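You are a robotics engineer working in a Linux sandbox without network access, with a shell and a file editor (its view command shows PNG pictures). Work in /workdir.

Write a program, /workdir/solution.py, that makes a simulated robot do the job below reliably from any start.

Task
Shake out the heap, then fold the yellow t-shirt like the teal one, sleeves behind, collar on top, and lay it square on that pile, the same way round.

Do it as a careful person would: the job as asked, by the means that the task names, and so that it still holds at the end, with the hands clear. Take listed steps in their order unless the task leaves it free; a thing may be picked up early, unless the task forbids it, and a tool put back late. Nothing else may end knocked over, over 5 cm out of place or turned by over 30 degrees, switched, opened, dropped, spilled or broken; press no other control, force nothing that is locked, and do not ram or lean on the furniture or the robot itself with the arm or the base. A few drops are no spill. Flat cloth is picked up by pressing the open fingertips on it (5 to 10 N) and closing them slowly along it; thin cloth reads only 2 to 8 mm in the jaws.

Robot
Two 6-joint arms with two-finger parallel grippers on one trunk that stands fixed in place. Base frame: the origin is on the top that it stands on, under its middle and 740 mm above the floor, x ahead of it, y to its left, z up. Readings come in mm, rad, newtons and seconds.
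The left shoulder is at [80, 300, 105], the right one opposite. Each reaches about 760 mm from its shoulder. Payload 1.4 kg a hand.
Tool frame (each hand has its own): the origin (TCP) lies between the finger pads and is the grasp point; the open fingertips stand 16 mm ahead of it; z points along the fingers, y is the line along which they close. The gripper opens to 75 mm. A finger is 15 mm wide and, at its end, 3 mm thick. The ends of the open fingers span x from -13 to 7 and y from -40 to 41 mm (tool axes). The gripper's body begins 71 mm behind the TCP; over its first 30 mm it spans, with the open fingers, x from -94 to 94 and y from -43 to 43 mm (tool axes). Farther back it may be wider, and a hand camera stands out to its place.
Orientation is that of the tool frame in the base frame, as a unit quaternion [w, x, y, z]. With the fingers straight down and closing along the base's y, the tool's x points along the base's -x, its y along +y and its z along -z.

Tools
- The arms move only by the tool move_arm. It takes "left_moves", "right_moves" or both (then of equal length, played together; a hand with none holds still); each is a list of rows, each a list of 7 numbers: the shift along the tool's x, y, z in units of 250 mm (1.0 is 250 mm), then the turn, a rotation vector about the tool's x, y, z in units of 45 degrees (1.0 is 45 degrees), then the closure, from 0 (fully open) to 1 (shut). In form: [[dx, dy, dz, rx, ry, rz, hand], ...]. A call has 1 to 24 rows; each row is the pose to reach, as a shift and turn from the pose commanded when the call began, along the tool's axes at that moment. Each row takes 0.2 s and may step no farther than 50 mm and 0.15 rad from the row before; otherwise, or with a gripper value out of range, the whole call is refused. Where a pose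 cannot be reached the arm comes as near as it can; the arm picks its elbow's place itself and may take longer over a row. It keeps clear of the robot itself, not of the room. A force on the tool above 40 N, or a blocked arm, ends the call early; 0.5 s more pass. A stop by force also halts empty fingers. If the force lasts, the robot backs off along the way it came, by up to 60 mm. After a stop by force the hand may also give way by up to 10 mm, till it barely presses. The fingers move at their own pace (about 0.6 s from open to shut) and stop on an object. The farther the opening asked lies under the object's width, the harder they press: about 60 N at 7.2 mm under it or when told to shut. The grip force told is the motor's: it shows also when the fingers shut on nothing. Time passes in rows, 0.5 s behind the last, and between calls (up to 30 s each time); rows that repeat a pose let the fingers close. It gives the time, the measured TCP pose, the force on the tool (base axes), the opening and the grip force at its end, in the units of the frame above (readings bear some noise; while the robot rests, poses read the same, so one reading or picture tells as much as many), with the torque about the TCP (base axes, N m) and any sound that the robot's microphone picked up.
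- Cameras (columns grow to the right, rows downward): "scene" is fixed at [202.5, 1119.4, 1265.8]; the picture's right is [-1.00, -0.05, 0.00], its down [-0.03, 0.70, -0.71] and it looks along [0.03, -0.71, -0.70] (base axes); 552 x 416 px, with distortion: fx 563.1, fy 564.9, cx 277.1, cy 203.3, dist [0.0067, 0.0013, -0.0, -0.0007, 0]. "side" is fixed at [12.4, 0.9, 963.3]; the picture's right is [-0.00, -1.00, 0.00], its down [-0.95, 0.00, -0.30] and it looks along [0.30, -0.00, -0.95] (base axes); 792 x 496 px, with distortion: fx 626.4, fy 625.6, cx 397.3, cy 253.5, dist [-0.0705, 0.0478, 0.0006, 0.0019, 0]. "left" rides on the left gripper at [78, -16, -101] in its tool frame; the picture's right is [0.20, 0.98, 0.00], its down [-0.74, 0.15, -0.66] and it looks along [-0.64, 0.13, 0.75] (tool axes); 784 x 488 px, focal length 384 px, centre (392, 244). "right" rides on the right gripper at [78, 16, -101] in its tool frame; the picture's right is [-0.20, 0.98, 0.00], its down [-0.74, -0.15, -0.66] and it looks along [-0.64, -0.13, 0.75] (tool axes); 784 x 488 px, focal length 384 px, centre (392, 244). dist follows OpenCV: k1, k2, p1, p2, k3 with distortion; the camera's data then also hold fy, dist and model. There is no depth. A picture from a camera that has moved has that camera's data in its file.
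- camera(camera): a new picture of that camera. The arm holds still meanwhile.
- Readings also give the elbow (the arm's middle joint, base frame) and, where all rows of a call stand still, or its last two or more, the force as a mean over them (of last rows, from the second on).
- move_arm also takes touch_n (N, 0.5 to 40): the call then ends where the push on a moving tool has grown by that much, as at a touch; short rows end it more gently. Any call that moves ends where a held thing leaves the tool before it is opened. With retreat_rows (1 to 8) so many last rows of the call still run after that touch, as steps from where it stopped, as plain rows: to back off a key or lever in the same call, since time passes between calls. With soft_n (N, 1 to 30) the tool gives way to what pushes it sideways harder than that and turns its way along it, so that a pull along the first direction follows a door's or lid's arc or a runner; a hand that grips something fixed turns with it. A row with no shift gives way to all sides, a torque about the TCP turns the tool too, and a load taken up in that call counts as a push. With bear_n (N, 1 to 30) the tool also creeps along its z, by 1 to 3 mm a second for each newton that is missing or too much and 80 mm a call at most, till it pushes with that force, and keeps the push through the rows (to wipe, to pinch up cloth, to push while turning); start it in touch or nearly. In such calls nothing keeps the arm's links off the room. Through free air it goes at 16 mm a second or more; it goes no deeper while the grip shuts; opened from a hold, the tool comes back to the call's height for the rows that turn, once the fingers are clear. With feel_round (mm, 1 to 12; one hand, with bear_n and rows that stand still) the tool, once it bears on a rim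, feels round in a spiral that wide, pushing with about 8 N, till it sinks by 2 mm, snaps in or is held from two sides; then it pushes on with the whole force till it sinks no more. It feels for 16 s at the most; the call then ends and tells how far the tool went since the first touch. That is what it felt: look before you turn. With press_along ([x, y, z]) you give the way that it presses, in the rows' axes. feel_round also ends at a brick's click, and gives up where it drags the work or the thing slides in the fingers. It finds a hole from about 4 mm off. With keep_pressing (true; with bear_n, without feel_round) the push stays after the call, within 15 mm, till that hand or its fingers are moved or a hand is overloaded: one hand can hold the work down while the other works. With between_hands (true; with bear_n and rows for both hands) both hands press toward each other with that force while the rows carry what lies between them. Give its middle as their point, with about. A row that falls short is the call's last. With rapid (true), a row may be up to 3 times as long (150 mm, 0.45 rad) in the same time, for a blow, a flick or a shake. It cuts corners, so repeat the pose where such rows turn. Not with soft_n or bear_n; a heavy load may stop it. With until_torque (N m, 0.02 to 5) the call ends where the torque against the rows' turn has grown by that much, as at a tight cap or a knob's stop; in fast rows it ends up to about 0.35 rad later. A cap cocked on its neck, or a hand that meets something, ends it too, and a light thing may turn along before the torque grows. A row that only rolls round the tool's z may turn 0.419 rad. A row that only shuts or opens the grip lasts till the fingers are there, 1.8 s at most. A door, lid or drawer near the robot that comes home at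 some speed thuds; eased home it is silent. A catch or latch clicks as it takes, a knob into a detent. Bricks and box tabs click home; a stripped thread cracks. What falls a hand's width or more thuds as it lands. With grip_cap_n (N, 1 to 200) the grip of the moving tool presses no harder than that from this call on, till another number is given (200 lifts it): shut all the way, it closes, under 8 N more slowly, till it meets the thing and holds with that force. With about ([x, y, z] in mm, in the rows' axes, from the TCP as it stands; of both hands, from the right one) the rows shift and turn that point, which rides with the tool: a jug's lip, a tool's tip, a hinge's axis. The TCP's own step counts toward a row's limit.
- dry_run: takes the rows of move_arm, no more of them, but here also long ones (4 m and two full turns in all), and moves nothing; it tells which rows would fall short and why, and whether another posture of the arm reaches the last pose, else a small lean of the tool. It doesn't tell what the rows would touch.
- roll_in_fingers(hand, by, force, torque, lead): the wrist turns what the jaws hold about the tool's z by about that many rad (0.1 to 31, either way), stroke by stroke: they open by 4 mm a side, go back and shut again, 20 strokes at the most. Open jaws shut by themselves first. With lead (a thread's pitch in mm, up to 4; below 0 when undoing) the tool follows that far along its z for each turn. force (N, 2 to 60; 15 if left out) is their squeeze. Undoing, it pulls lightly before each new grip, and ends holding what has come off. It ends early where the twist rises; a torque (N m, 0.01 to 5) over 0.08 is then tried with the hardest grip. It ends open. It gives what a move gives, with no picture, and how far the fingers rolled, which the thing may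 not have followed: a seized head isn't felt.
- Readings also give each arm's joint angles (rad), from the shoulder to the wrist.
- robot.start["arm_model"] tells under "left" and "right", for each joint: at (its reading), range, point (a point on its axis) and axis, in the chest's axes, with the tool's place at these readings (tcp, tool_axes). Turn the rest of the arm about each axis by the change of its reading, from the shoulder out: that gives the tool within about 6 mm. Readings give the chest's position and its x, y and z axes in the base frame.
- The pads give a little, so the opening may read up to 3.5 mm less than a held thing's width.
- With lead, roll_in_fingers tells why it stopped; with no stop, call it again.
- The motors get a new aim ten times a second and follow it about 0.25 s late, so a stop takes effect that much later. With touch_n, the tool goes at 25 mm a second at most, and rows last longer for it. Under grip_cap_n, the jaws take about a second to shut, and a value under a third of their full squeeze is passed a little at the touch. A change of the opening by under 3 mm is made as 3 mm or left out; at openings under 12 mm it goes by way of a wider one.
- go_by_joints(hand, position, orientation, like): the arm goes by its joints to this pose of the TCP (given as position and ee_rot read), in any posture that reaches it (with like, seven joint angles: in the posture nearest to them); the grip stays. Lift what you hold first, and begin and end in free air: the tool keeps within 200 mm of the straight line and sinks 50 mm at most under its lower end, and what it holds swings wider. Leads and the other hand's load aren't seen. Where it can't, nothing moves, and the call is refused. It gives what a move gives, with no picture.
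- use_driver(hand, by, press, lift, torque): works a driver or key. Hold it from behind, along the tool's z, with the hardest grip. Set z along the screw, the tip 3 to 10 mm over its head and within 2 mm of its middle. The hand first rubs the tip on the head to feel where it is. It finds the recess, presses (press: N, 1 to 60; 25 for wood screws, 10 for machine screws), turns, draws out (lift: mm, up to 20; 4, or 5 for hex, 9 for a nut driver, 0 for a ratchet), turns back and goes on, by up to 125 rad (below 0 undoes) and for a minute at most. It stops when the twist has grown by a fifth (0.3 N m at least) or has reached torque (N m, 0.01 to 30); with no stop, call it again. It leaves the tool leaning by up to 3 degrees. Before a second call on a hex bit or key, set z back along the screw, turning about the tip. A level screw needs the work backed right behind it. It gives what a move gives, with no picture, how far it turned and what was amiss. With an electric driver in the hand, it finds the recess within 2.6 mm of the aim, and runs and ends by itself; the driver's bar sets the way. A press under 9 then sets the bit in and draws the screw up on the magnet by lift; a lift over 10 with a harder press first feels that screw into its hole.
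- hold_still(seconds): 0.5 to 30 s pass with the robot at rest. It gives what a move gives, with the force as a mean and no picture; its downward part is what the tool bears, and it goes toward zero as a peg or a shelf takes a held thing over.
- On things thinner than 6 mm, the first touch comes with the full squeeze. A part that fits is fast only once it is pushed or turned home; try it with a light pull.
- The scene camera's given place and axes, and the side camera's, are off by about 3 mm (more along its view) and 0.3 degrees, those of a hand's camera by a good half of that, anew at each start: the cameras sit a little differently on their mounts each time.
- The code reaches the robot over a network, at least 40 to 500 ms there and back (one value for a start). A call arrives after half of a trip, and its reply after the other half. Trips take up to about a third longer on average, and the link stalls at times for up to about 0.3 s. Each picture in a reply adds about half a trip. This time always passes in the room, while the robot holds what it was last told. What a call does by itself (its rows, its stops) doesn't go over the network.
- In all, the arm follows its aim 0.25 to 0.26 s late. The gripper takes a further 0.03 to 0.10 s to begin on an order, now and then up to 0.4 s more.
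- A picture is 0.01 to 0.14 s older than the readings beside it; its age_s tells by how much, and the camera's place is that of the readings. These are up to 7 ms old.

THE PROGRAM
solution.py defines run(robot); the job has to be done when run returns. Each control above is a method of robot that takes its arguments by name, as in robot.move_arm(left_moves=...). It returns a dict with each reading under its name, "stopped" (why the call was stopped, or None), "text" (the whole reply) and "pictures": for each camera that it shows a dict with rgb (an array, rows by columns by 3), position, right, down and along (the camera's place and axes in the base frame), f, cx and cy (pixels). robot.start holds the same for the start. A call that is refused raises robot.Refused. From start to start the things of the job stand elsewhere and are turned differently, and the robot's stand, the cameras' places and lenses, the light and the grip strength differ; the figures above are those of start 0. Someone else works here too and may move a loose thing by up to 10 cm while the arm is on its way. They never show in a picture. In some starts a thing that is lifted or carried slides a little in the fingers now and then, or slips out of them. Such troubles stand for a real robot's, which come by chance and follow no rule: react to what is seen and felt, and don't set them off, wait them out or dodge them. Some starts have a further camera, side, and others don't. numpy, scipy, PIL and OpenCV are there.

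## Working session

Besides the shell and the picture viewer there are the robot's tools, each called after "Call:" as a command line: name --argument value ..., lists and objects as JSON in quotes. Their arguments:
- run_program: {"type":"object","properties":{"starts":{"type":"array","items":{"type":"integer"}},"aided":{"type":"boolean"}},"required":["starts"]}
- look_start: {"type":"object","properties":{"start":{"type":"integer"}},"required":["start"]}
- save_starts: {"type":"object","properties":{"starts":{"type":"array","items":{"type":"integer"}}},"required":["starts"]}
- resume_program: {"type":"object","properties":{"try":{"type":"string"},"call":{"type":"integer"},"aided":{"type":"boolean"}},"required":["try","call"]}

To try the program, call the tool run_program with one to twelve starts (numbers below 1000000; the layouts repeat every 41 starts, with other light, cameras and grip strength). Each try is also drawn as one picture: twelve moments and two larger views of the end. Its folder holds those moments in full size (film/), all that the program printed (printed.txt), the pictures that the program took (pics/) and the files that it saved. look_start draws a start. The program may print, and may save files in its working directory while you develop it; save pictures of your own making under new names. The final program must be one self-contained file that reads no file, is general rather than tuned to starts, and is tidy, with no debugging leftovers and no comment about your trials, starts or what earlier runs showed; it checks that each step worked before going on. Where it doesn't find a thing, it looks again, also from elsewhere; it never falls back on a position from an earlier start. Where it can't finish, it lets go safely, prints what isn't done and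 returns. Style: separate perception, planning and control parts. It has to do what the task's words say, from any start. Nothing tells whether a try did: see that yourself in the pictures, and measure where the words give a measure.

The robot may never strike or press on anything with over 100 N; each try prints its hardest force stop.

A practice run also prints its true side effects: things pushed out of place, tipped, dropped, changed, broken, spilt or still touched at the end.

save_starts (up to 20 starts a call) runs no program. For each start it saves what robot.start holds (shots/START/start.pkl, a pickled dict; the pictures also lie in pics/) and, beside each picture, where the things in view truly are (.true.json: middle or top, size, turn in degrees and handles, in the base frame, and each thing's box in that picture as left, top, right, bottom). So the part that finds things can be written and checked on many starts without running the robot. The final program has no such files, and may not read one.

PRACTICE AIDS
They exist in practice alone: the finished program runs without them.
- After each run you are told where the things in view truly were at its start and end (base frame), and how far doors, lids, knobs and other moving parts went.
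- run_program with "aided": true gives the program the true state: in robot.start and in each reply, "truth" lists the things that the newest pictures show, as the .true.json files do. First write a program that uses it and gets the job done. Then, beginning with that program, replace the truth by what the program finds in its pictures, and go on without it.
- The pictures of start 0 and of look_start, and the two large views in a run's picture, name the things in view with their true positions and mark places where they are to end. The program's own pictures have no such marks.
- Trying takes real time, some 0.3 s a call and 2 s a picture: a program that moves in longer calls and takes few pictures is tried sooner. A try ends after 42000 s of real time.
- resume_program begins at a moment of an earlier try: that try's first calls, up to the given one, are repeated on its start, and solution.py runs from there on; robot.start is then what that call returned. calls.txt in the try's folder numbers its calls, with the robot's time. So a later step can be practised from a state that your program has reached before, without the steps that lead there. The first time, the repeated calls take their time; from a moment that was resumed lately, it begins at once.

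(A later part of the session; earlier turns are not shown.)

```bash
cd /workdir && ls && wc -l src/* && cat src/00_head.py src/10_vision.py
```

```text
__pycache__
dev
old
pics
runs
shots
solution.py
src
start0
tmp
   53 src/00_head.py
   99 src/10_vision.py
  345 src/15_shirt.py
   77 src/17_calibration.py
  239 src/20_arms.py
  463 src/30_plans.py
  298 src/40_control.py
  273 src/50_job.py
 1847 total
"""Shake out a crumpled t-shirt, fold it like the ones on the pile and lay it on that pile.

Units are mm, rad and N in the robot's base frame, unless a name says otherwise.
"""
from contextlib import suppress
from copy import copy
from dataclasses import dataclass, field, replace
from functools import cache, cached_property
from itertools import combinations, groupby, product, takewhile

import cv2
import numpy as np
from scipy import ndimage
from scipy.spatial import cKDTree
from scipy.spatial.transform import Rotation

cv2.setNumThreads(1)

HANDS = ("left", "right")
SIDE = {"left": 1, "right": -1}
AHEAD = np.array([1.0, 0.0])
TABLE_END = 530.0
PILE_HEIGHT = 42.0
deg = np.radians


class GiveUp(Exception):
    """The job can't be finished; the message tells why."""


def unit(v):
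    v = np.asarray(v, float)
    return v / max(np.linalg.norm(v), 1e-9)


def heading(v):
    return float(np.arctan2(v[1], v[0]))


def direction(angle):
    return np.array([np.cos(angle), np.sin(angle)])


def left_of(v):
    return np.array([-v[1], v[0]], float)


def wrap(angle):
    return (angle + np.pi) % (2 * np.pi) - np.pi


def at_height(xy, z):
    return np.array([xy[0], xy[1], z], float)


# ----------------------------------------------------------------------------------------------
# Perception: cameras and colours
# ----------------------------------------------------------------------------------------------

def project(picture, points):
    """Pixels of points in the base frame; those behind the camera land far outside."""
    offset = np.asarray(points, float) - picture["position"]
    depth = offset @ picture["along"]
    x, y = (offset @ picture[axis] / np.maximum(depth, 1.0) for axis in ("right", "down"))
    hidden = (depth <= 1.0) | (x * x + y * y > 2.0)
    if picture.get("dist") is not None:
        k1, k2, p1, p2, k3 = picture["dist"]
        r2 = x * x + y * y
        gain = 1 + r2 * (k1 + r2 * (k2 + r2 * k3))
        x, y = (x * gain + 2 * p1 * x * y + p2 * (r2 + 2 * x * x),
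                y * gain + 2 * p2 * x * y + p1 * (r2 + 2 * y * y))
    pixels = np.stack([picture["f"] * x + picture["cx"], picture.get("fy", picture["f"]) * y + picture["cy"]], -1)
    pixels[hidden] = -1e4
    return pixels


class Map:
    """A grid over the table as seen from above: rows run along -x and columns along -y."""

    FAR, NEAR, LEFT, RIGHT, CELL = 600.0, 0.0, 760.0, -520.0, 1.5
    SHAPE = (int((FAR - NEAR) / CELL), int((LEFT - RIGHT) / CELL))

    @classmethod
    def points(cls, cells):
        """Base x, y of (row, column) pairs."""
        return np.array([cls.FAR, cls.LEFT]) - cls.CELL * np.asarray(cells, float)

    @classmethod
    def cells(cls, points):
        return (np.array([cls.FAR, cls.LEFT]) - np.asarray(points, float)[..., :2]) / cls.CELL

    @classmethod
    def read(cls, layer, points):
        """The values of a layer of the map at these points."""
        cells = np.moveaxis(cls.cells(np.atleast_2d(points)), -1, 0)
        return ndimage.map_coordinates(layer.astype(np.float32), cells, order=1)

    @classmethod
    @cache
    def grid(cls, height=0.0, step=1):
        """The points of every step-th cell, at this height."""
        points = cls.points(np.moveaxis(np.indices(cls.SHAPE), 0, -1)[::step, ::step])
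        return np.dstack([points, np.full(points.shape[:2], height)])

    @classmethod
    def draw(cls, picture, height, step=1):
        """The picture laid on the level plane at this height, and which cells it covers."""
        pixels = project(picture, cls.grid(height, step)).astype(np.float32)
        rgb = cv2.remap(picture["rgb"], pixels[..., 0], pixels[..., 1], cv2.INTER_CUBIC)
        rows, columns = picture["rgb"].shape[:2]
        return rgb, np.all((pixels >= 1) & (pixels <= [columns - 2, rows - 2]), axis=-1)


def chroma(rgb):
    """Log ratios red/green and green/blue, which hardly change with light and shade."""
    log = np.log(cv2.GaussianBlur(rgb.astype(np.float32), (0, 0), 0.8) + 4.0)
    return log[..., 0] - log[..., 1], log[..., 1] - log[..., 2]


def is_yellow(rgb):
    """The yellow shirt, with its blue print."""
    red, yellow = chroma(rgb)
    plain, blue = (yellow - 0.6 * red > 0.46) & (red > -0.15), is_blue(rgb)
    return plain | ndimage.binary_closing(plain | blue, iterations=4) & ndimage.binary_dilation(blue, iterations=6)


def is_teal(rgb):
    red, yellow = chroma(rgb)
    return (red < -0.25) & (np.abs(yellow) < 0.35)


def is_red(rgb):
    red, yellow = chroma(rgb)
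    return (red > 0.5) & (red - yellow > 0.55)


def is_blue(rgb):
    return chroma(rgb)[1] < -0.3


def dark_lines(rgb):
    """How strongly each cell lies on a thin dark line, such as a seam."""
    log = np.log(rgb[..., :2].astype(np.float32).sum(-1) + 4.0)
    rr, rc, cc = (ndimage.gaussian_filter(log, 1.0, order=order) for order in ((2, 0), (1, 1), (0, 2)))
    return (rr + cc) / 2 + np.hypot((rr - cc) / 2, rc)


def largest_part(mask):
    labels, count = ndimage.label(mask)
    if count == 0:
        return mask
    return labels == 1 + np.argmax(np.bincount(labels.ravel())[1:])
```

```bash
cd /workdir && cat src/15_shirt.py
```

```text
# ----------------------------------------------------------------------------------------------
# Perception: outlines and the shirt's pattern
# ----------------------------------------------------------------------------------------------

@dataclass
class Outline:
    """Evenly spaced points of a rim, with their outward normals."""

    points: np.ndarray
    normals: np.ndarray

    @classmethod
    def of_polygon(cls, polygon, spacing=4.0):
        polygon = np.asarray(polygon, float)
        if cv2.contourArea(polygon.astype(np.float32), True) < 0:
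            polygon = polygon[::-1]
        closed = np.vstack([polygon, polygon[:1]])
        way = np.r_[0, np.cumsum(np.linalg.norm(np.diff(closed, axis=0), axis=1))]
        points = np.stack([np.interp(np.arange(0, way[-1], spacing), way, closed[:, k]) for k in range(2)], -1)
        along = np.roll(points, -2, 0) - np.roll(points, 2, 0)
        return cls(points, along[:, ::-1] * [1, -1] / np.maximum(np.linalg.norm(along, axis=1, keepdims=True), 1e-6))

    @classmethod
    def of_half(cls, half):
        """The outline that is made of this half and its mirror image."""
        return cls.of_polygon(np.vstack([half, np.array(half)[::-1] * [1, -1]]))

    @classmethod
    def of_mask(cls, mask):
        contours = cv2.findContours(mask.astype(np.uint8), cv2.RETR_EXTERNAL, cv2.CHAIN_APPROX_NONE)[0]
        cells = max(contours, key=len)[:, 0, ::-1].astype(float)
        return cls.of_polygon(Map.points(ndimage.gaussian_filter1d(cells, 1.5, axis=0, mode="wrap")))

    def where(self, test):
        """The part whose two coordinates pass the test."""
        chosen = test(*self.points.T)
        return Outline(self.points[chosen], self.normals[chosen])


class Cut:
    """The shirt's pattern: u runs toward the collar and v to the left, from the hem's middle (folded: its own)."""

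    HALF_WIDTH, LENGTH, HEM_SEAM = 160.0, 436.0, 15.0
    FOLDED_LENGTH, FOLDED_WIDTH = 229.0, 189.0
    HEM_CORNER, ARMPIT, SHOULDER = (0.0, HALF_WIDTH), (257.0, HALF_WIDTH), (401.0, 134.0)
    CUFF_LOW, CUFF_TOP = (247.0, 199.0), (331.0, 248.0)
    NECK = [(429.0, 60.0), (LENGTH, 52.0), (426.0, 37.0)]
    WHOLE = Outline.of_half([HEM_CORNER, ARMPIT, CUFF_LOW, CUFF_TOP, (368.0, 198.0), SHOULDER, *NECK])
    TOP = WHOLE.where(lambda u, v: u > 240)
    BODY = WHOLE.where(lambda u, v: (u < 235) | (np.abs(v) < 140))
    RIGHT_SIDE = BODY.where(lambda u, v: v < 60)
    FOLDED = Outline.of_half([(-109, 40), (-106, 72), (-96, 84), (86, 89), (100, 63), (110, 50), (101, 24)])
    COLLAR = FOLDED.where(lambda u, v: (u > 90) & (np.abs(v) < 72))


@dataclass
class Placing:
    """Where the pattern lies: a point (u, v) of it is at origin + axes @ (u, v)."""

    origin: np.ndarray
    axes: np.ndarray
    score: float = 0.0

    def at(self, point, side=1):
        return self.origin + (np.asarray(point, float) * [1, side]) @ self.axes.T

    @property
    def up(self):
        return unit(self.axes[:, 0])

    @property
    def across(self):
        return left_of(self.up)


class Matcher:
    """Fits parts of the pattern to a rim."""

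    NORMAL_WEIGHT, STIFFNESS = 14.0, 3.0

    def __init__(self, rim):
        self.rim = rim
        self.tree = cKDTree(np.c_[rim.points, self.NORMAL_WEIGHT * rim.normals])

    def fit(self, part, up=None):
        """The best place for the part, its collar pointing about along `up` if that is given."""
        angles = deg(np.arange(0, 360, 6)) if up is None else heading(up) + deg(np.arange(-24, 25, 6))
        fits = [self.refine(guess, part) for guess in self._guesses(part, angles)]
        return max(fits, key=lambda placing: placing.score, default=Placing(np.zeros(2), np.eye(2)))

    def _guesses(self, part, angles, cell=12.0, count=8):
        """Pairs of rim points that face the same way vote for where the pattern lies."""
        points, normals = part.points[::2], part.normals[::2]
        middle, found = points.mean(0), []
        for angle in angles:
            turn = np.array([direction(angle), left_of(direction(angle))]).T
            ours, theirs = np.nonzero(normals @ turn.T @ self.rim.normals.T > 0.94)
            if len(ours) == 0:
                continue
            cells = np.round((self.rim.points[theirs] - (points[ours] - middle) @ turn.T) / cell).astype(int)
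            low = cells.min(0)
            votes = np.zeros(np.ptp(cells, axis=0) + 1)
            np.add.at(votes, tuple((cells - low).T), 1)
            votes = ndimage.gaussian_filter(votes, 0.7, mode="constant")
            best = np.unravel_index(np.argmax(votes), votes.shape)
            found.append(Placing((best + low) * cell - turn @ middle, turn, votes[best]))
        return sorted(found, key=lambda placing: -placing.score)[:count]

    def misses(self, placing, part):
        """For each point of the part: how far off the rim is, and which point of it is nearest."""
        return self.tree.query(np.c_[placing.at(part.points), self.NORMAL_WEIGHT * part.normals @ placing.axes.T])

    def refine(self, placing, part):
        """Slide, turn and slightly shear the pattern till the part lies on the rim."""
        middle, stiffness = part.points.mean(0), self.STIFFNESS
        spread = (part.points - middle) / 100.0
        values = np.r_[placing.at(middle), 100.0 * placing.axes.ravel()]
        rigid = np.vstack([0.3 * np.eye(6), stiffness * np.array([[0, 0, 1, 0, 0, -1], [0, 0, 0, 1, 1, 0]]) / 2 ** 0.5])
        for reach in (20, 20, 14, 14, 10, 10, 7, 7):
            misses, nearest = self.misses(placing, part)
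            normals, targets = self.rim.normals[nearest], self.rim.points[nearest]
            weights = 1 / (1 + (misses / reach) ** 4)
            terms = np.c_[normals, normals[:, :1] * spread, normals[:, 1:] * spread] * weights[:, None]
            cos, sin = unit([values[2] + values[5], values[4] - values[3]])
            scale = stiffness * np.array([0, 0, cos, -sin, sin, cos]) / 2 ** 0.5
            values = np.linalg.lstsq(
                np.vstack([terms, rigid, scale]),
                np.r_[np.sum(normals * targets, 1) * weights, 0.3 * values, 0, 0, 100.0 * stiffness * 2 ** 0.5],
                rcond=None)[0]
            axes = values[2:].reshape(2, 2) / 100.0
            placing = Placing(values[:2] - axes @ middle, axes)
        return replace(placing, score=float(np.mean(self.misses(placing, part)[0] < 9.0)))


@dataclass
class Box:
    """The rectangle of a folded shirt; `up` points to its collar."""

    middle: np.ndarray
    up: np.ndarray
    length: float
    width: float
    overhang: float = 0.0

    @property
    def across(self):
        return left_of(self.up)

    def at(self, along, across=0.0):
        return self.middle + along * self.up + across * self.across

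    def distances(self, points):
        """How far the points lie outside the rectangle; negative within it."""
        local = np.abs((points - self.middle) @ np.array([self.up, self.across]).T)
        return (local - [self.length / 2, self.width / 2]).max(-1)

    def measures(self, length, width, tolerance):
        """Whether it has about this size, with nothing sticking far out."""
        return max(abs(self.length - length), abs(self.width - width), self.overhang) < tolerance

    def is_near(self, other, distance, angle):
        return np.linalg.norm(self.middle - other.middle) < distance and self.up @ other.up > np.cos(angle)


# ----------------------------------------------------------------------------------------------
# Perception: the cloth on the table
# ----------------------------------------------------------------------------------------------

class Cloth:
    """A shirt of one colour as one or more pictures show it, taken to lie at one height.

    A `patch` is a further picture that counts only where the last one ends.
    """

    LEAST_AREA = 4000.0

    def __init__(self, pictures, colour, height, patch=None):
        self.pictures, self.colour, self.height = pictures, colour, height
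        views = [Map.draw(picture, height) for picture in pictures]
        if patch is not None:
            (rgb, seen), (patch_rgb, patch_seen) = views[-1], Map.draw(patch, height)
            views[-1] = np.where(seen[..., None], rgb, patch_rgb), seen | patch_seen
        self.rgb = views[-1][0]
        self.seen = np.any([seen for _, seen in views], axis=0)
        self.coloured = np.any([colour(rgb) & seen for rgb, seen in views], axis=0)
        self.mask = ndimage.binary_fill_holes(largest_part(ndimage.binary_opening(self.coloured, iterations=2)))
        self.points = Map.points(np.argwhere(self.mask))
        self.area = len(self.points) * Map.CELL ** 2

    @property
    def found(self):
        return self.area > self.LEAST_AREA

    def _in_view(self, x, y):
        return Map.read(ndimage.binary_erosion(self.seen, iterations=4, border_value=1), np.c_[x, y]) > 0.5

    @cached_property
    def rim(self):
        """The outline, without the stretches where the pictures end."""
        return Outline.of_mask(self.mask).where(self._in_view)

    @cached_property
    def cut(self):
        """The points of those stretches."""
        return Outline.of_mask(self.mask).where(lambda x, y: ~self._in_view(x, y)).points

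    @property
    def is_cut_off(self):
        return len(self.cut) > 12

    @cached_property
    def matcher(self):
        return Matcher(self.rim)

    def has_moved(self, picture):
        """Whether a later picture shows this cloth where it was not; hidden parts don't count."""
        rgb, seen = Map.draw(picture, self.height)
        away = ndimage.distance_transform_edt(~self.mask) * Map.CELL
        fresh = self.colour(rgb) & seen & ~self.coloured & (away > 10) & (away < 110) & (Map.grid()[..., 0] < TABLE_END)
        return ndimage.binary_opening(fresh, iterations=2).sum() * Map.CELL ** 2 > 600

    def covers(self, points):
        return Map.read(self.mask, points) > 0.5

    def shows_print(self):
        return (is_blue(self.rgb) & self.mask).sum() * Map.CELL ** 2 > 700

    def hem(self):
        """Where the pattern lies by its hem, if that shows from corner to corner; else None."""
        for first, second in combinations(self.corners()[:7], 2):
            up = left_of(unit(second - first))
            up *= np.sign((self.points.mean(0) - first) @ up)
            if 260 < np.linalg.norm(second - first) < 345 and self._is_hem(np.linspace(first, second, 62)[6:-6], up):
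                return Placing((first + second) / 2, np.array([up, left_of(up)]).T)
        return None

    def _is_hem(self, chord, up):
        """Whether the rim runs along these points in a smooth, flat bow and has a seam; a folded edge has none."""
        rim, steps = np.array([self.edge(point, up) for point in chord]), np.arange(len(chord))
        bow = (rim - chord) @ up
        if np.abs(bow).max() > 35 or np.abs(bow - np.polyval(np.polyfit(steps, bow, 2), steps)).max() > 6:
            return False
        lines, depths = dark_lines(self.rgb), np.arange(Cut.HEM_SEAM - 8, Cut.HEM_SEAM + 15)[:, None, None]
        near, plain = (Map.read(lines, rim + (depths + more) * up).reshape(len(depths), 10, -1).mean(2).max(0)
                       for more in (0, 50))
        return np.mean(near > 1.8 * np.median(plain)) > 0.85

    def inward(self, point, radius=35.0):
        """The way into the cloth from a point of its rim."""
        distances = np.linalg.norm(self.points - point, axis=1)
        return unit(self.points[distances < distances.min() + radius].mean(0) - point)

    def edge(self, near, inward):
        """Where a line through a place near the rim enters the cloth."""
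        probe = near + np.arange(-40.0, 60.0)[:, None] * inward
        return probe[np.argmax(self.covers(probe))]

    def outermost(self, near, outward, radius=50.0):
        """Of the rim's points near a place, the one that lies farthest out."""
        distances = np.linalg.norm(self.rim.points - near, axis=1)
        points = self.rim.points[distances < distances.min() + radius]
        return points[np.argmax(points @ outward)]

    def corners(self):
        """The rim's corners, the sharpest first."""
        fill = Map.read(ndimage.gaussian_filter(self.mask.astype(np.float32), 22.0 / Map.CELL), self.rim.points)
        corners = []
        for point in self.rim.points[np.argsort(fill)][:len(fill) // 2]:
            if all(np.linalg.norm(point - other) > 70 for other in corners):
                corners.append(point)
        return corners

    def ends(self):
        """The two points that lie farthest apart."""
        gaps = np.linalg.norm(self.rim.points[:, None] - self.rim.points, axis=-1)
        return self.rim.points[list(np.unravel_index(np.argmax(gaps), gaps.shape))]

    def triangle_cuffs(self):
        """A shirt drawn in by a cuff and a corner of its hem lies as a triangle, the other cuff at its far apex."""
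        points = self.rim.points
        apex = points[np.argmax(points @ AHEAD)]
        cuff = points[np.argmax(np.linalg.norm(points - apex, axis=1))]
        return [apex, cuff] if np.ptp(points @ AHEAD) > 240 else []

    def box(self, up):
        """The rectangle round the cloth whose length runs about along `up`."""
        for reach in (0.5, 0.3):
            angles = wrap(4 * (np.arctan2(*self.rim.normals.T[::-1]) - heading(up))) / 4
            up = direction(heading(up) + np.median(angles[np.abs(angles) < reach]))
        edges, overhangs = [], []
        for outward, share in ((up, 95), (-up, 70), (left_of(up), 70), (-left_of(up), 70)):
            reaches = self.rim.points @ outward
            facing = (self.rim.normals @ outward > 0.7) & (reaches > np.median(self.points @ outward))
            edges.append(np.percentile(reaches[facing], share) if facing.any() else reaches.max())
            overhangs.append(reaches.max() - edges[-1])
        middle = (up * (edges[0] - edges[1]) + left_of(up) * (edges[2] - edges[3])) / 2
        return Box(middle, up, edges[0] + edges[1], edges[2] + edges[3], max(overhangs))

    def folded_box(self, outline):
        """The rectangle of a folded shirt with this outline, or None if too little of one shows to be sure of it."""
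        def misses_in_view(placing):
            return self.matcher.misses(placing, outline)[0][Map.read(self.seen, placing.at(outline.points)) > 0.5]

        def closeness(placing):
            misses = misses_in_view(placing)
            return np.exp(-(misses / 5.0) ** 2).sum() / (len(misses) + 1)

        if not self.found:
            return None
        best = max((self.matcher.fit(outline, direction(deg(up))) for up in range(0, 360, 45)), key=closeness)
        misses = misses_in_view(best)
        if len(misses) < 0.5 * len(outline.points) or np.mean(misses < 9.0) < 0.6:
            return None
        return Box(best.origin, best.up, Cut.FOLDED_LENGTH, Cut.FOLDED_WIDTH)

    def outline_on(self, pile):
        """The rim in the pile's own axes."""
        axes = np.array([pile.up, pile.across]).T
        return Outline((self.rim.points - pile.middle) @ axes, self.rim.normals @ axes)

    def reach_behind(self, pile):
        """How far the cloth sticks out behind that pile's closed end."""
        near = self.points[pile.distances(self.points) < 100.0]
        return np.max((pile.middle - near) @ pile.up - pile.length / 2, initial=0.0)

    def strays_from(self, pile):
        """How far the rim gets from the outline of a folded shirt that lies there, outward or inward."""
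        outline = Cut.FOLDED.points.astype(np.float32)
        inside = [cv2.pointPolygonTest(outline, (float(u), float(v)), True) for u, v in self.outline_on(pile).points]
        return max(pile.distances(self.rim.points).max(), *inside)

    def collar_offset(self, pile):
        """How far the collar lies off that pile's middle line."""
        collar = self.matcher.fit(Cut.COLLAR, pile.up).at(Cut.COLLAR.points).mean(0)
        return abs((collar - pile.middle) @ pile.across)

    def lies_neatly_on(self, pile):
        """Whether what shows of the shirt lies face up on that rectangle, in its shape, with nothing sticking out."""
        box = self.box(pile.up)
        over_side = np.abs(self.outline_on(pile).points[:, 1]).max() - pile.width / 2
        in_shape = box.measures(pile.length, pile.width, 22.0) and self.collar_offset(pile) < 21.0
        return (self.shows_print() and (in_shape or self.is_cut_off)
                and max(box.overhang, over_side) < 14.0 and self.strays_from(pile) < 24.0)
```

```bash
cd /workdir && cat src/20_arms.py src/30_plans.py
```

```text
# ----------------------------------------------------------------------------------------------
# Planning: the arms' kinematics
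# ----------------------------------------------------------------------------------------------

OPEN, SHUT = 0.0, 1.0
FULL_GAP = 75.0
TIP_AHEAD = 16.0


def grip_for(gap):
    return float(np.clip(1 - gap / FULL_GAP, OPEN, SHUT))


def tool_axes(yaw, lean=0.0, toward=None):
    """Fingers down and closing across `yaw`; then their tips lean toward a heading (`yaw` if none)."""
    hinge = -left_of(direction(yaw if toward is None else toward))
    return turned(Rotation.from_euler("ZY", [yaw, np.pi]).as_matrix(), lean * at_height(hinge, 0.0))


def fingertip_drop(axes, gap):
    """How far the lowest corner of the fingertips lies under the TCP."""
    return float(np.abs(axes[2, :2]) @ [8.0, gap / 2] - TIP_AHEAD * axes[2, 2])


def yaw_of(axes):
    """The yaw that the tool has once it is stood upright."""
    hinge = np.cross(axes[:, 2], [0.0, 0.0, -1.0])
    upright = turned(axes, unit(hinge) * np.arctan2(np.linalg.norm(hinge), -axes[2, 2]))
    return heading(-upright[:, 0])


def turn_between(a, b):
    """The rotation vector that takes the axes a to the axes b, in the base frame."""
    return Rotation.from_matrix(b @ a.T).as_rotvec()


def turned(axes, rotvec):
    return Rotation.from_rotvec(rotvec).as_matrix() @ axes


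@dataclass
class Pose:
    position: np.ndarray
    axes: np.ndarray
    grip: float = OPEN

    @classmethod
    def of_tips(cls, tips, axes, grip=SHUT):
        """The pose that has the middle of the fingertips there."""
        return cls(np.asarray(tips, float) - TIP_AHEAD * axes[:, 2], axes, grip)

    def moved(self, shift):
        return replace(self, position=self.position + np.asarray(shift, float))


@dataclass
class Grasp:
    """A pose on the surface under the cloth, the way into the cloth, the yaw, and the yaw that would suit best."""

    pose: Pose
    inward: np.ndarray
    yaw: float = 0.0
    ideal_yaw: float = 0.0


@dataclass
class Waypoint:
    """Poses for one hand or both, and how to get there: in rows of `step` mm, or in so many rows."""

    poses: dict
    step: float = 48.0
    rows: int = 0
    swing: bool = False
    rapid: bool = False

    def raised(self, lifts):
        """The same waypoint with each hand higher by its lift."""
        return replace(self, poses={hand: pose.moved([0, 0, lifts[hand]]) for hand, pose in self.poses.items()})


class Arm:
    """The kinematics of one arm, from the model that the robot gives."""

    JOINTS = [0, 1, 3, 4, 5, 6]
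    LIMIT_MARGIN = np.array([0.1, 0.1, 0.1, 0.05, 0.3, 0.06])
    STRAIGHTEST_ELBOW = 0.62
    WIDEST_ROLL = deg(112)
    ABREAST_YAW = deg(102)

    def __init__(self, model, chest):
        self.rest = np.array(model["at"])[self.JOINTS]
        limits = np.array(model["range"])[self.JOINTS]
        self.low, self.high = limits[:, 0] + self.LIMIT_MARGIN, limits[:, 1] - self.LIMIT_MARGIN
        self.low[2] = self.STRAIGHTEST_ELBOW
        self.points = np.array(model["point"])[self.JOINTS] + chest
        self.axes = np.array([unit(a) for a in np.array(model["axis"])[self.JOINTS]])
        self.cross = [np.cross(np.eye(3), a) for a in self.axes]
        self.tcp = np.array(model["tcp"]) + chest
        self.tool = Rotation.from_matrix(np.array(model["tool_axes"]).T).as_matrix()
        self.foot = self.points[0, :2]

    def corrected(self, offsets, shift):
        """The arm whose joints stand so much beyond their readings; its tool's place at rest moves by `shift`."""
        arm = copy(self)
        arm.rest = self.rest - offsets
        shift = shift + self.tcp - arm.forward(self.rest)[0]
        arm.points, arm.tcp = self.points + shift, self.tcp + shift
        return arm

    def motion_to(self, other, joints):
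        """The turn and the shift that take this arm's tool to where another has it at the same readings."""
        (tcp, tool), (other_tcp, other_tool) = self.forward(joints)[:2], other.forward(joints)[:2]
        turn = other_tool @ tool.T
        return turn, other_tcp - turn @ tcp

    def pose_for(self, other, pose):
        """The pose that another arm has where this one comes nearest to the given pose."""
        joints, pose, _ = self.nearest(pose)
        turn, shift = self.motion_to(other, joints)
        return Pose(turn @ pose.position + shift, turn @ pose.axes, pose.grip)

    def forward(self, joints):
        """The TCP, the tool's axes, and a point and the axis of each joint."""
        rot, shift, points, axes = np.eye(3), np.zeros(3), [], []
        for point, axis, k, angle in zip(self.points, self.axes, self.cross, joints - self.rest):
            points.append(rot @ point + shift)
            axes.append(rot @ axis)
            step = np.eye(3) + np.sin(angle) * k + (1 - np.cos(angle)) * k @ k
            shift = shift + rot @ (point - step @ point)
            rot = rot @ step
        return rot @ self.tcp + shift, rot @ self.tool, np.array(points), np.array(axes)

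    def nearest(self, pose, seed=None):
        """The reachable pose nearest to this one; the position counts before the turn.

        Gives its joints, the pose, and by how much (mm, rad) it falls short.
        """
        joints, weight = np.clip(self._seed(pose) if seed is None else seed, self.low, self.high), 20.0
        for _ in range(40):
            tcp, tool, points, axes = self.forward(joints)
            error = np.r_[pose.position - tcp, weight * turn_between(tool, pose.axes)]
            jacobian = np.r_[np.cross(axes, tcp - points).T, weight * axes.T]
            free = np.ones(6, bool)
            while True:
                j = jacobian * free
                step = np.linalg.solve(j.T @ j + 40 * np.eye(6), j.T @ error)
                blocked = free & (((joints <= self.low) & (step < 0)) | ((joints >= self.high) & (step > 0)))
                if not blocked.any():
                    break
                free &= ~blocked
            size = np.abs(step).max()
            if size < 1e-3:
                break
            joints = np.clip(joints + step * min(1.0, 0.3 / size), self.low, self.high)
        short = np.linalg.norm(error[:3]), np.linalg.norm(error[3:]) / weight
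        if short[0] > 1.0 or short[1] > 0.005:
            pose = Pose(tcp if short[0] > 1.0 else pose.position, tool, pose.grip)
        return joints, pose, short

    def _seed(self, pose):
        """A posture with the arm swung toward the pose and the hand rolled toward it."""
        seed = self.rest.copy()
        bearing = self.bearing(pose.position)
        seed[0] += self.axes[0, 2] * bearing
        seed[5] += self.axes[5, 2] * wrap(yaw_of(pose.axes) - bearing)
        return seed

    def bearing(self, point):
        return heading(np.asarray(point[:2]) - self.foot)

    def distance(self, point):
        return float(np.linalg.norm(np.asarray(point[:2]) - self.foot))

    def swung(self, pose, bearing):
        """The pose in which the arm, its posture unchanged, has swung round its foot to that bearing."""
        place = at_height(self.foot + self.distance(pose.position) * direction(bearing), pose.position[2])
        return Pose(place, turned(pose.axes, [0, 0, bearing - self.bearing(pose.position)]), pose.grip)

    def pressing_depth(self, point):
        """How far under a surface the soft arm has to aim to press on it with 5 to 10 N."""
        return 0.033 * self.distance(point)

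    def reaches(self, pose):
        shift, turn = self.nearest(pose)[2]
        return shift < 1.5 and turn < 0.02

    def has_room(self, pose):
        """Whether it reaches the pose with the wrist clear of its foot, and so the elbow clear of what's behind."""
        wrist = self.forward(self.nearest(pose)[0])[2][3]
        return self.reaches(pose) and self.distance(wrist) > 145.0

    def stance(self, position, yaw, grip=SHUT, least_lean=0.0):
        """The most upright pose there: the tool leans outward when far or high, inward near the arm's foot."""
        bearing = self.bearing(position)
        yaw = bearing + np.clip(yaw - bearing, -self.WIDEST_ROLL, self.WIDEST_ROLL)
        least = least_lean - 28.0 * np.clip((175.0 - self.distance(position)) / 70.0, 0.0, 1.0)
        return self.first_reached(Pose(np.array(position, float), tool_axes(yaw, deg(lean), bearing), grip)
                                  for lean in np.arange(least, 101.0, 5.0))

    def first_reached(self, poses):
        """The first of these poses that the arm reaches, else the one that it comes nearest to."""
        missed = []
        for pose in poses:
            shift, turn = self.nearest(pose)[2]
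            if shift < 1.5 and turn < 0.02:
                return pose
            missed.append((shift + 60.0 * turn, pose))
        return min(missed, key=lambda miss: miss[0])[1]

    def abreast(self, side, tips, up, grip=SHUT):
        """A pose for hands that hold an edge side by side: the wrists lean apart, and back as far as needed."""
        axes = tool_axes(heading(up) - side * self.ABREAST_YAW, deg(28), heading(up) - side * np.pi / 2)
        return self.first_reached(Pose.of_tips(tips, turned(axes, -lean * at_height(left_of(up), 0.0)), grip)
                                  for lean in deg(np.arange(0, 60, 3)))

    def grasp(self, point, inward, later=(), tilt=0.0, floor=0.0):
        """The best way to pinch at a point with jaws that close along `inward`, or None.

        The hand tilts by up to `tilt`, so that the outer finger is the lower one and gets under the cloth's edge.
        `later` holds the (place, turn) pairs that the hand has to get to afterwards.
        """
        bearing, line, options = self.bearing(point), heading(left_of(inward)), []
        for ideal in (bearing + wrap(line - bearing), bearing + wrap(line + np.pi - bearing)):
            twist = max([0.0] + [abs(ideal + turn - self.bearing(place)) - self.WIDEST_ROLL for place, turn in later])
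            for skew, lean, slope in product(deg(np.arange(-60, 61, 7.5)), deg([0, 10, 20, 28, 35]),
                                             np.arange(tilt, -0.01, -deg(6))):
                roll = ideal + skew - bearing
                camera_on_foot = self.distance(point) < 175 and abs(roll) < deg(45)
                if abs(roll) <= self.WIDEST_ROLL and not camera_on_foot:
                    cost = abs(skew) + 0.5 * lean + 0.1 * abs(roll) + 0.7 * twist + 1.5 * (tilt - slope)
                    options.append((cost, ideal + skew, lean * np.sign(np.cos(roll)), slope, ideal))
        for _, yaw, lean, slope, ideal in sorted(options)[:400]:
            hinge = direction(yaw) * np.sign(left_of(direction(yaw)) @ inward)
            pose = Pose(at_height(point, floor), turned(tool_axes(yaw, lean), slope * at_height(hinge, 0.0)))
            if all(self.reaches(pose.moved([0, 0, z])) for z in (40, 10)):
                return Grasp(pose, inward, yaw, ideal)
        return None


# ----------------------------------------------------------------------------------------------
# Planning: what the hands do with the cloth
# ----------------------------------------------------------------------------------------------

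@dataclass
class Plan:
    """Pinch with jaws that open by `bite`, follow the path, and draw off by the shifts in `away`.

    While the jaws close, the hands move into the cloth by `draw`; half the bite keeps the inner finger still.
    """

    name: str
    grasps: dict
    path: list
    away: dict
    bite: float = 44.0
    draw: float = 0.0
    least_gap: float = 1.0
    hover: float = 120.0
    approach: list = field(default_factory=list)
    retreat: list = field(default_factory=list)


def arc(start, end, part, end_height, rise):
    """A point on the bow along which the fingertips fold an edge over."""
    angle, way = np.pi * part, np.subtract(end, start)
    height = 10.0 + part * (end_height - 10.0) + rise * np.linalg.norm(way) / 2 * np.sin(angle)
    return at_height(start + way * (1 - np.cos(angle)) / 2, height)


def on_table(pose):
    """A grasp's pose has its TCP at the height of the surface."""
    return replace(pose, position=at_height(pose.position, 0.0))


def table_views(side):
    """Poses with the wrist turned in different ways, from which a hand's camera sees much of the bare table."""
    return [Pose.of_tips((x, y, 150.0), tool_axes(side * deg(yaw), deg(lean), side * deg(toward)), 0.5)
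            for x, y, yaw, lean, toward in ((175.0, side * 65.0, -102, 28, -90), (165.0, side * -110.0, 0, 30, -90),
                                            (400.0, 65.0 + side * 45.0, 50, 35, -30),
                                            (300.0, 120.0 + side * 75.0, -102, 28, -90))]


def pile_views():
    """Poses from which the left hand's camera sees, part by part, the left half of the table."""
    return [Pose(np.array([x, y, z]), tool_axes(deg(yaw), deg(40), deg(toward)))
            for x, y, z, yaw, toward in ((356.0, 248.0, 340.0, 90, -10), (296.0, 342.0, 280.0, 110, -20),
                                         (320.0, 450.0, 340.0, 130, 0), (163.0, 582.0, 340.0, -30, 100))]


def view_of(arm, place):
    """A pose from which a hand's camera sees a place on the table, just beyond the open fingers."""
    bearing = arm.bearing(place)
    return arm.stance(at_height(arm.foot + max(arm.distance(place) - 190.0, 175.0) * direction(bearing), 190.0),
                      bearing, OPEN)


class Spreading:
    """Plans that take the shirt from any state toward lying flat, face down, its collar away from the robot."""

    HEM_PLACE = np.array([138.0, -8.0])

    def __init__(self, arms):
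        self.arms = arms

    def drag(self, cloth, corner):
        """Lift the shirt by one corner so that it drops open, and draw it out toward the left."""
        inward = cloth.inward(corner)
        point = corner + 15.0 * inward
        hand = "right" if point[1] < 40 else "left"
        start, end = {"right": ((450.0, -340.0), (320.0, 120.0)), "left": ((330.0, -250.0), (320.0, 120.0))}[hand]
        arm, turn = self.arms[hand], wrap(-2 * heading(left_of(inward))) / 2
        grasp = arm.grasp(point, inward, [(end, turn)])
        if grasp is None:
            return None

        def at(place, height, part):
            place = at_height(place, height)
            return Waypoint({hand: arm.stance(place, grasp.yaw + part * (grasp.ideal_yaw + turn - grasp.yaw))})

        along = np.subtract(end, start)
        path = [at((point + start) / 2, 250, 0), at(start, 490, 0.2), at(start + 0.12 * along, 380, 0.3),
                at(start + 0.7 * along, 90, 0.8), at(end, 28, 1)]
        return Plan("drag", {hand: grasp}, path, {hand: 28.0 * unit(along)}, bite=38.0)

    def take_off(self, cloth, pile):
        """Lift the shirt off the pile, high enough to trail nowhere, and put it down on the free side of the table."""
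        arm = self.arms["left"]
        depth = Map.read(ndimage.distance_transform_edt(cloth.mask), cloth.points) * Map.CELL
< truncated lines 331-450 >
..., -outward), at

    def _sleeve(self, hand, cloth, placing, side):
        """The grasp at the sleeve's top edge, and the poses of its fold, in which the hand turns with that edge."""
        arm, inward, turn = self.arms[hand], direction(heading(placing.up) - side * deg(125)), side * deg(65)
        start = self._sleeve_edge(cloth, placing, side) + 36.0 * inward
        end = self._mirrored(placing, side, start, self.SHOULDER_FOLD, 16.0)
        grasp = arm.grasp(start - 23.0 * inward, inward, [(end, turn)], deg(8))

        def at(part):
            return arm.stance(arc(start, end, part, 18.0, 0.8) + [0, 0, TIP_AHEAD], grasp.yaw + part * turn)

        return grasp, at

    @staticmethod
    def _sleeve_edge(cloth, placing, side):
        """A point of the top edge, as far out as the sleeve lies spread."""
        shoulder, cuff = placing.at(Cut.SHOULDER, side), placing.at(Cut.CUFF_TOP, side)
        along = unit(cuff - shoulder)
        inward = side * left_of(along)
        spread = [far for far in (30.0, 45.0, 60.0, 75.0) if cloth.covers(shoulder + (far + 8) * along + 14 * inward)]
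        return cloth.edge(shoulder + max(spread, default=0.0) * along, inward)

    def half(self, cloth, strip, line):
        """Fold the near edge over a line that lies so far from it, holding it taut by both ends."""
        starts, plan = edge_plan("half", self.arms, cloth, strip, 34.0, 1.0)
        span = (starts["left"] - starts["right"]) @ strip.across + 8.0

        def at(hand, part):
            end = strip.at(2 * line - 34.0 - strip.length / 2, SIDE[hand] * span / 2)
            place = arc(starts[hand], end, part, 28.0, 0.7)
            place[:2] += strip.across * ((end - place[:2]) @ strip.across) * min(4 * part, 1.0)
            return self.arms[hand].abreast(SIDE[hand], place, strip.up)

        path = [Waypoint({hand: at(hand, part) for hand in HANDS}) for part in np.linspace(0.0, 1.0, 15)[1:]]
        return replace(plan, path=path, away={hand: 34.0 * strip.up for hand in HANDS},
                       retreat=[apart(self.arms, strip, strip.length / 2 - 80.0)])

    def fetch(self, packet):
        """Draw the folded shirt by its closed end off the table's edge and out of the pile's way."""
        arm, bite, tab = self.arms["right"], 46.0, 30.0
        start = packet.at(tab - packet.length / 2)
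        grasp = arm.grasp(start - bite / 2 * packet.up, packet.up, tilt=deg(12))
        if grasp is None:
            return None
        end, yaw = self.FETCH_PLACE + tab * AHEAD, grasp.ideal_yaw - heading(packet.up)
        path = [Waypoint({"right": arm.stance(at_height(place, height), yaw)}, step=30.0)
                for place, height in ((end + 80.0 * AHEAD, 32.0), (end, 26.0))]
        return Plan("fetch", {"right": grasp}, path, {"right": -30.0 * AHEAD}, bite, draw=bite / 2, least_gap=2.0,
                    hover=80.0)


def apart(arms, box, along):
    """Both hands abreast and well apart, above a place on a box's middle line."""
    return Waypoint({hand: arms[hand].abreast(side, at_height(box.at(along, side * 115.0), 115.0), box.up, grip=0.5)
                     for hand, side in SIDE.items()}, swing=True)


def edge_plan(name, arms, cloth, box, tab, least_gap):
    """The beginning of a plan that takes a box's near edge by both ends; gives also the points that are held."""
    bite, starts, grasps = tab + 13.0, {}, {}
    for hand, side in SIDE.items():
        near = cloth.edge(box.at(-box.length / 2, side * (box.width / 2 - 30.0)), box.up)
        rim = cloth.edge(near + 24.0 * box.up + side * 30.0 * box.across, -side * box.across)
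        starts[hand] = rim + (tab - 24.0) * box.up - side * 18.0 * box.across
        pose = arms[hand].abreast(side, at_height(starts[hand] - bite / 2 * box.up, 0.0), box.up)
        grasps[hand] = Grasp(on_table(pose), box.up)
    return starts, Plan(name, grasps, [], {}, bite, draw=bite / 2, least_gap=least_gap, hover=80.0,
                        approach=[apart(arms, box, 60.0 - box.length / 2)])


class Stacking:
    """The moves that lift the folded shirt by its closed end and lay it on the pile, turned face up."""

    TAB, NEAREST_HANG = 34.0, 243.0
    LANDING_SHIFT, LANDING_TURN = 4.0, deg(2.5)
    DESCENT = (0.2, 38, 0.8), (0.6, 38, 0.45), (0.8, 38, 0.27), (1.0, 22, 0.22), (1.0, 0, 0.13)

    def __init__(self, arms):
        self.arms = arms

    def lay(self, cloth, packet, pile):
        """Lift the packet till it hangs free, and draw it over the pile's near edge so that it comes to lie taut."""
        starts, plan = edge_plan("lay", self.arms, cloth, packet, self.TAB, 2.0)
        across = {hand: (starts[hand] - packet.middle) @ packet.across + 3.0 * SIDE[hand] for hand in HANDS}
        length, collar = packet.length - self.TAB, packet.length / 2 - 3.0
        aim = replace(pile, middle=pile.at(0, -self.LANDING_SHIFT), up=direction(heading(pile.up) - self.LANDING_TURN))

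        def held(middle, up, height, gap=0.0, **pace):
            places = {hand: at_height(middle + across[hand] * left_of(up), height) for hand in HANDS}
            return Waypoint({hand: self.arms[hand].abreast(SIDE[hand], places[hand], up, grip_for(gap))
                             for hand in HANDS}, **pace)

        def over(along, height, **pace):
            """The hands so far beyond where the collar is to lie, and so high above the pile."""
            return held(aim.at(collar - along), -aim.up, PILE_HEIGHT + height, **pace)

        clear, before = length + 58.0, np.clip(self.NEAREST_HANG - aim.at(collar)[0], -34.0, 0.0)
        path = [held(packet.at(self.TAB - packet.length / 2 + along), packet.up, height, step=30.0)
                for along, height in ((15.0, 60.0), (60.0, 0.8 * length), (60.0, PILE_HEIGHT + clear))]
        path += [over(before + 8.0, clear, step=30.0),
                 over(before, length + 30.0, rows=4), over(before, length, rows=2)]
        path += [over(part * length - short, height * length, step=20.0) for part, short, height in self.DESCENT]
        release = [over(length + along, height, gap=gap, rows=rows)
                   for along, height, gap, rows in ((4, 25, 20, 2), (12, 30, 28, 1), (54, 30, 28, 4), (58, 90, 28, 3))]
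        return replace(plan, path=path, retreat=release)

    def press(self, pile):
        """Open fingertips press the top down, place by place, so that the folds lie flat."""
        def at(along, across, height, **pace):
            place = at_height(pile.at(along, across), PILE_HEIGHT + TIP_AHEAD + height)
            return Waypoint({"left": self.arms["left"].stance(place, heading(-pile.up), grip_for(60.0))}, **pace)

        presses = [at(along, across, height, rows=2) for along, across, height in
                   product((50.0, 20.0, -10.0, -40.0, -70.0), (-20.0, 20.0), (56.0, 4.0, 4.0, 56.0))]
        return [at(50.0, 0.0, 100.0, swing=True), *presses, at(-70.0, 0.0, 100.0)]

    def pat(self, pile):
        """Shut fingers push in, from both sides, what has spread beyond the pile."""
        def at(along, beyond, height, **pace):
            places = {hand: pile.at(along, -side * (pile.width / 2 + beyond)) for hand, side in SIDE.items()}
            return Waypoint({hand: self.arms[hand].stance(at_height(place, height), heading(-pile.up))
                             for hand, place in places.items()}, **pace)

        low = PILE_HEIGHT + TIP_AHEAD - 10.0
        pats = [at(along, beyond, low, rows=rows)
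                for along in (85.0, 55.0, 25.0) for beyond, rows in ((40.0, 2), (0.0, 3), (0.0, 2), (40.0, 1))]
        return [at(85.0, 40.0, 140.0, swing=True), at(85.0, 40.0, low, rows=4), *pats, at(25.0, 40.0, 140.0)]


@dataclass
class Stroke:
    """A hand feels for a surface at the pose `touch`, goes its way, and should leave the pile at `place`.

    A stroke that glides has to keep its height above that surface; any other presses on it.
    Where the way begins elsewhere, the hand gets there by `approach`.
    """

    hand: str
    touch: Pose
    way: list
    place: Box
    glides: bool = False
    approach: list = field(default_factory=list)


class Shifting:
    """Strokes of open fingertips that bring the pile within both hands' reach, and back again."""

    WIDEST_SLANT, TIGHTEST_BEND, GYRATION = deg(28), 110.0, 80.0
    SHORTEST_PUSH, LONGEST_PUSH = 14.0, 140.0
    LAG, YIELD, BETWEEN_ARMS, FOOT_ROOM = 12.0, 0.7, 240.0, 80.0

    def __init__(self, arms):
        self.arms = arms

    @staticmethod
    def working_place(pile):
        """The nearest place where both hands can lay a shirt on the pile."""
        return replace(pile, middle=np.array([408.0, 160.0]), up=-AHEAD)

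    def draw(self, pile, goal):
        """Press on the middle of the pile and take it along, in short steps so that its shirts stay together.

        The pile turns only while it slides, so a short way begins backward. The soft arm trails its command,
        so the stroke goes a little too far and comes back before the hand lifts.
        """
        arm = self.arms["left"]
        way, length = goal.middle - pile.middle, np.linalg.norm(goal.middle - pile.middle)
        turn = np.clip(wrap(heading(goal.up) - heading(pile.up)) / self.YIELD, -0.8, 0.8)
        back = max(120.0 * abs(turn) - length / 2, 0.0)

        def at(distance, part, depth=2.0):
            place = pile.middle + distance * unit(way)
            yaw = arm.bearing((pile.middle + goal.middle) / 2) + (part - 0.5) * turn
            return Pose(at_height(place, PILE_HEIGHT + TIP_AHEAD - depth * arm.pressing_depth(place)), tool_axes(yaw))

        lag = self.LAG * (1 + 1.5 * max(unit(way) @ direction(arm.bearing(goal.middle)), 0.0))
        stops = [*np.arange(0.0, -back, -20.0), *np.arange(-back, length + lag, 20.0), length + lag, length]
        steps = [Waypoint({"left": at(stop, part)}, rows=rows)
                 for stop, part in zip(stops, np.linspace(0.0, 1.0, len(stops))) for rows in (1, 3)]
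        return Stroke("left", at(0, 0, 0.0), steps + [Waypoint({"left": at(length, 1, -1.0)}, rows=3)], goal)

    def push(self, pile, goal):
        """The next push toward the goal, or None. Pushes go against the pile's faces and leave its top alone.

        From the side the pile goes as a cart does, along an arc. By what that arc would pass the goal, the pile is
        first pushed in from ahead. Between the arms it has to stay square, and is taken along at a slant instead.
        """
        way, turn = goal.middle - pile.middle, wrap(heading(goal.up) - heading(pile.up))
        inward, onward = way @ pile.up, way @ -pile.across
        sense, distance = np.copysign(1.0, onward), max(abs(onward), 1.0)
        turn = np.clip(2 * sense * np.arctan2(inward, distance), turn - deg(8), turn + deg(8))
        turn = np.clip(turn, -distance / self.TIGHTEST_BEND, distance / self.TIGHTEST_BEND)
        miss = inward - onward * np.tan(turn / 2)
        if pile.middle[1] < self.BETWEEN_ARMS:
            length = self.BETWEEN_ARMS + 45.0 - pile.middle[1]
            slant = np.clip(np.arctan2(miss, length) / self.YIELD, -self.WIDEST_SLANT, self.WIDEST_SLANT)
            return self._push(pile, -pile.across, length, wrap(np.pi - heading(pile.up)) + slant / 4, slant)
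        foot, part = self.arms["left"].foot, min(self.LONGEST_PUSH / distance, 1.0)
        clear = [far for far in np.arange(miss, 0.0, -5.0) if pile.distances(foot - far * pile.up) > self.FOOT_ROOM]
        slant = sense * np.clip(np.arctan2(miss, distance), -deg(8), deg(8))
        return (self._push(pile, pile.up, max(clear, default=0.0), from_ahead=True)
                or self._push(pile, -sense * pile.across, part * distance / np.cos(turn / 2), part * turn, slant))

    def _push(self, pile, inward, length, turn=0.0, slant=0.0, from_ahead=False):
        """A push by the hand that gets farthest with it. From ahead the wrist can hardly lean, from the side it can."""
        if length < self.SHORTEST_PUSH:
            return None
        depth = pile.length / 2 + pile.overhang if from_ahead else pile.width / 2
        leans = (8, 0, -4, -7, -10, -13) if from_ahead else (32, 38, 26, 44, 20)
        places, touches = self._course(pile, inward, depth - 0.7 * self.LAG, length, turn, slant)
        runs = [(hand, self._run(self.arms[hand], touches, sign, lean))
                for lean, hand, sign in product(deg(leans), HANDS, (-1, 1))]
        hand, poses = max(runs, key=lambda run: len(run[1]))
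        if len(poses) < 4:
            return None
        stretching = max(inward @ direction(self.arms[hand].bearing(poses[0].position)), 0.0)
        run_up, height = (13.0, 7.0) if from_ahead else np.array([9.0, 6.0]) - 3.0 * stretching
        steps = [Waypoint({hand: pose.moved([0, 0, run_up if count < 2 else height])}, step=22.0)
                 for count, pose in enumerate(poses)]
        stroke = Stroke(hand, poses[0], steps, places[len(poses) - 1], glides=True)
        return self._feeling_aside(stroke, pile) if from_ahead else stroke

    def _feeling_aside(self, stroke, pile):
        """Ahead of the pile the table may have ended, so it is felt to one side, with the arm in the same posture."""
        hand, arm = stroke.hand, self.arms[stroke.hand]
        touch = max((arm.swung(stroke.touch, bearing) for bearing in deg([35, -35])),
                    key=lambda pose: pile.distances(pose.position[:2]))
        approach = [Waypoint({hand: pose.moved([0, 0, 115])}, swing=True) for pose in (touch, stroke.touch)]
        return replace(stroke, touch=touch, approach=approach)

    def _course(self, pile, inward, depth, length, turn, slant):
        """The pile's places during a push, and for each where the fingertips touch and how they face."""
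        aside = np.clip(-(self.GYRATION ** 2 * turn / length + depth * np.sin(slant)) / np.cos(slant), -44.0, 44.0)
        places = [pile, pile]
        touches = [(pile.middle - (depth + before) * inward + aside * left_of(inward), inward) for before in (36, 22)]
        for part in np.linspace(0.0, 1.0, 2 + int(length / 30.0)):
            facing = direction(heading(inward) + part * turn)
            middle = pile.middle + part * length * direction(heading(inward) + slant + part * turn / 2)
            places.append(replace(pile, middle=middle, up=direction(heading(pile.up) + part * turn)))
            touches.append((middle - depth * facing + aside * left_of(facing), facing))
        return places, touches

    @staticmethod
    def _run(arm, touches, sign, lean):
        """Leaning poses whose fingertips touch there side by side, as far as the arm gets with that side ahead."""
        def pushing(touch, facing):
            axes = tool_axes(heading(sign * facing), lean, heading(facing))
            ahead = TIP_AHEAD * np.sin(lean) + 8.0 * np.cos(lean)
            return Pose(at_height(touch - ahead * facing, fingertip_drop(axes, FULL_GAP)), axes)

        return list(takewhile(arm.has_room, (pushing(*touch) for touch in touches)))
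```

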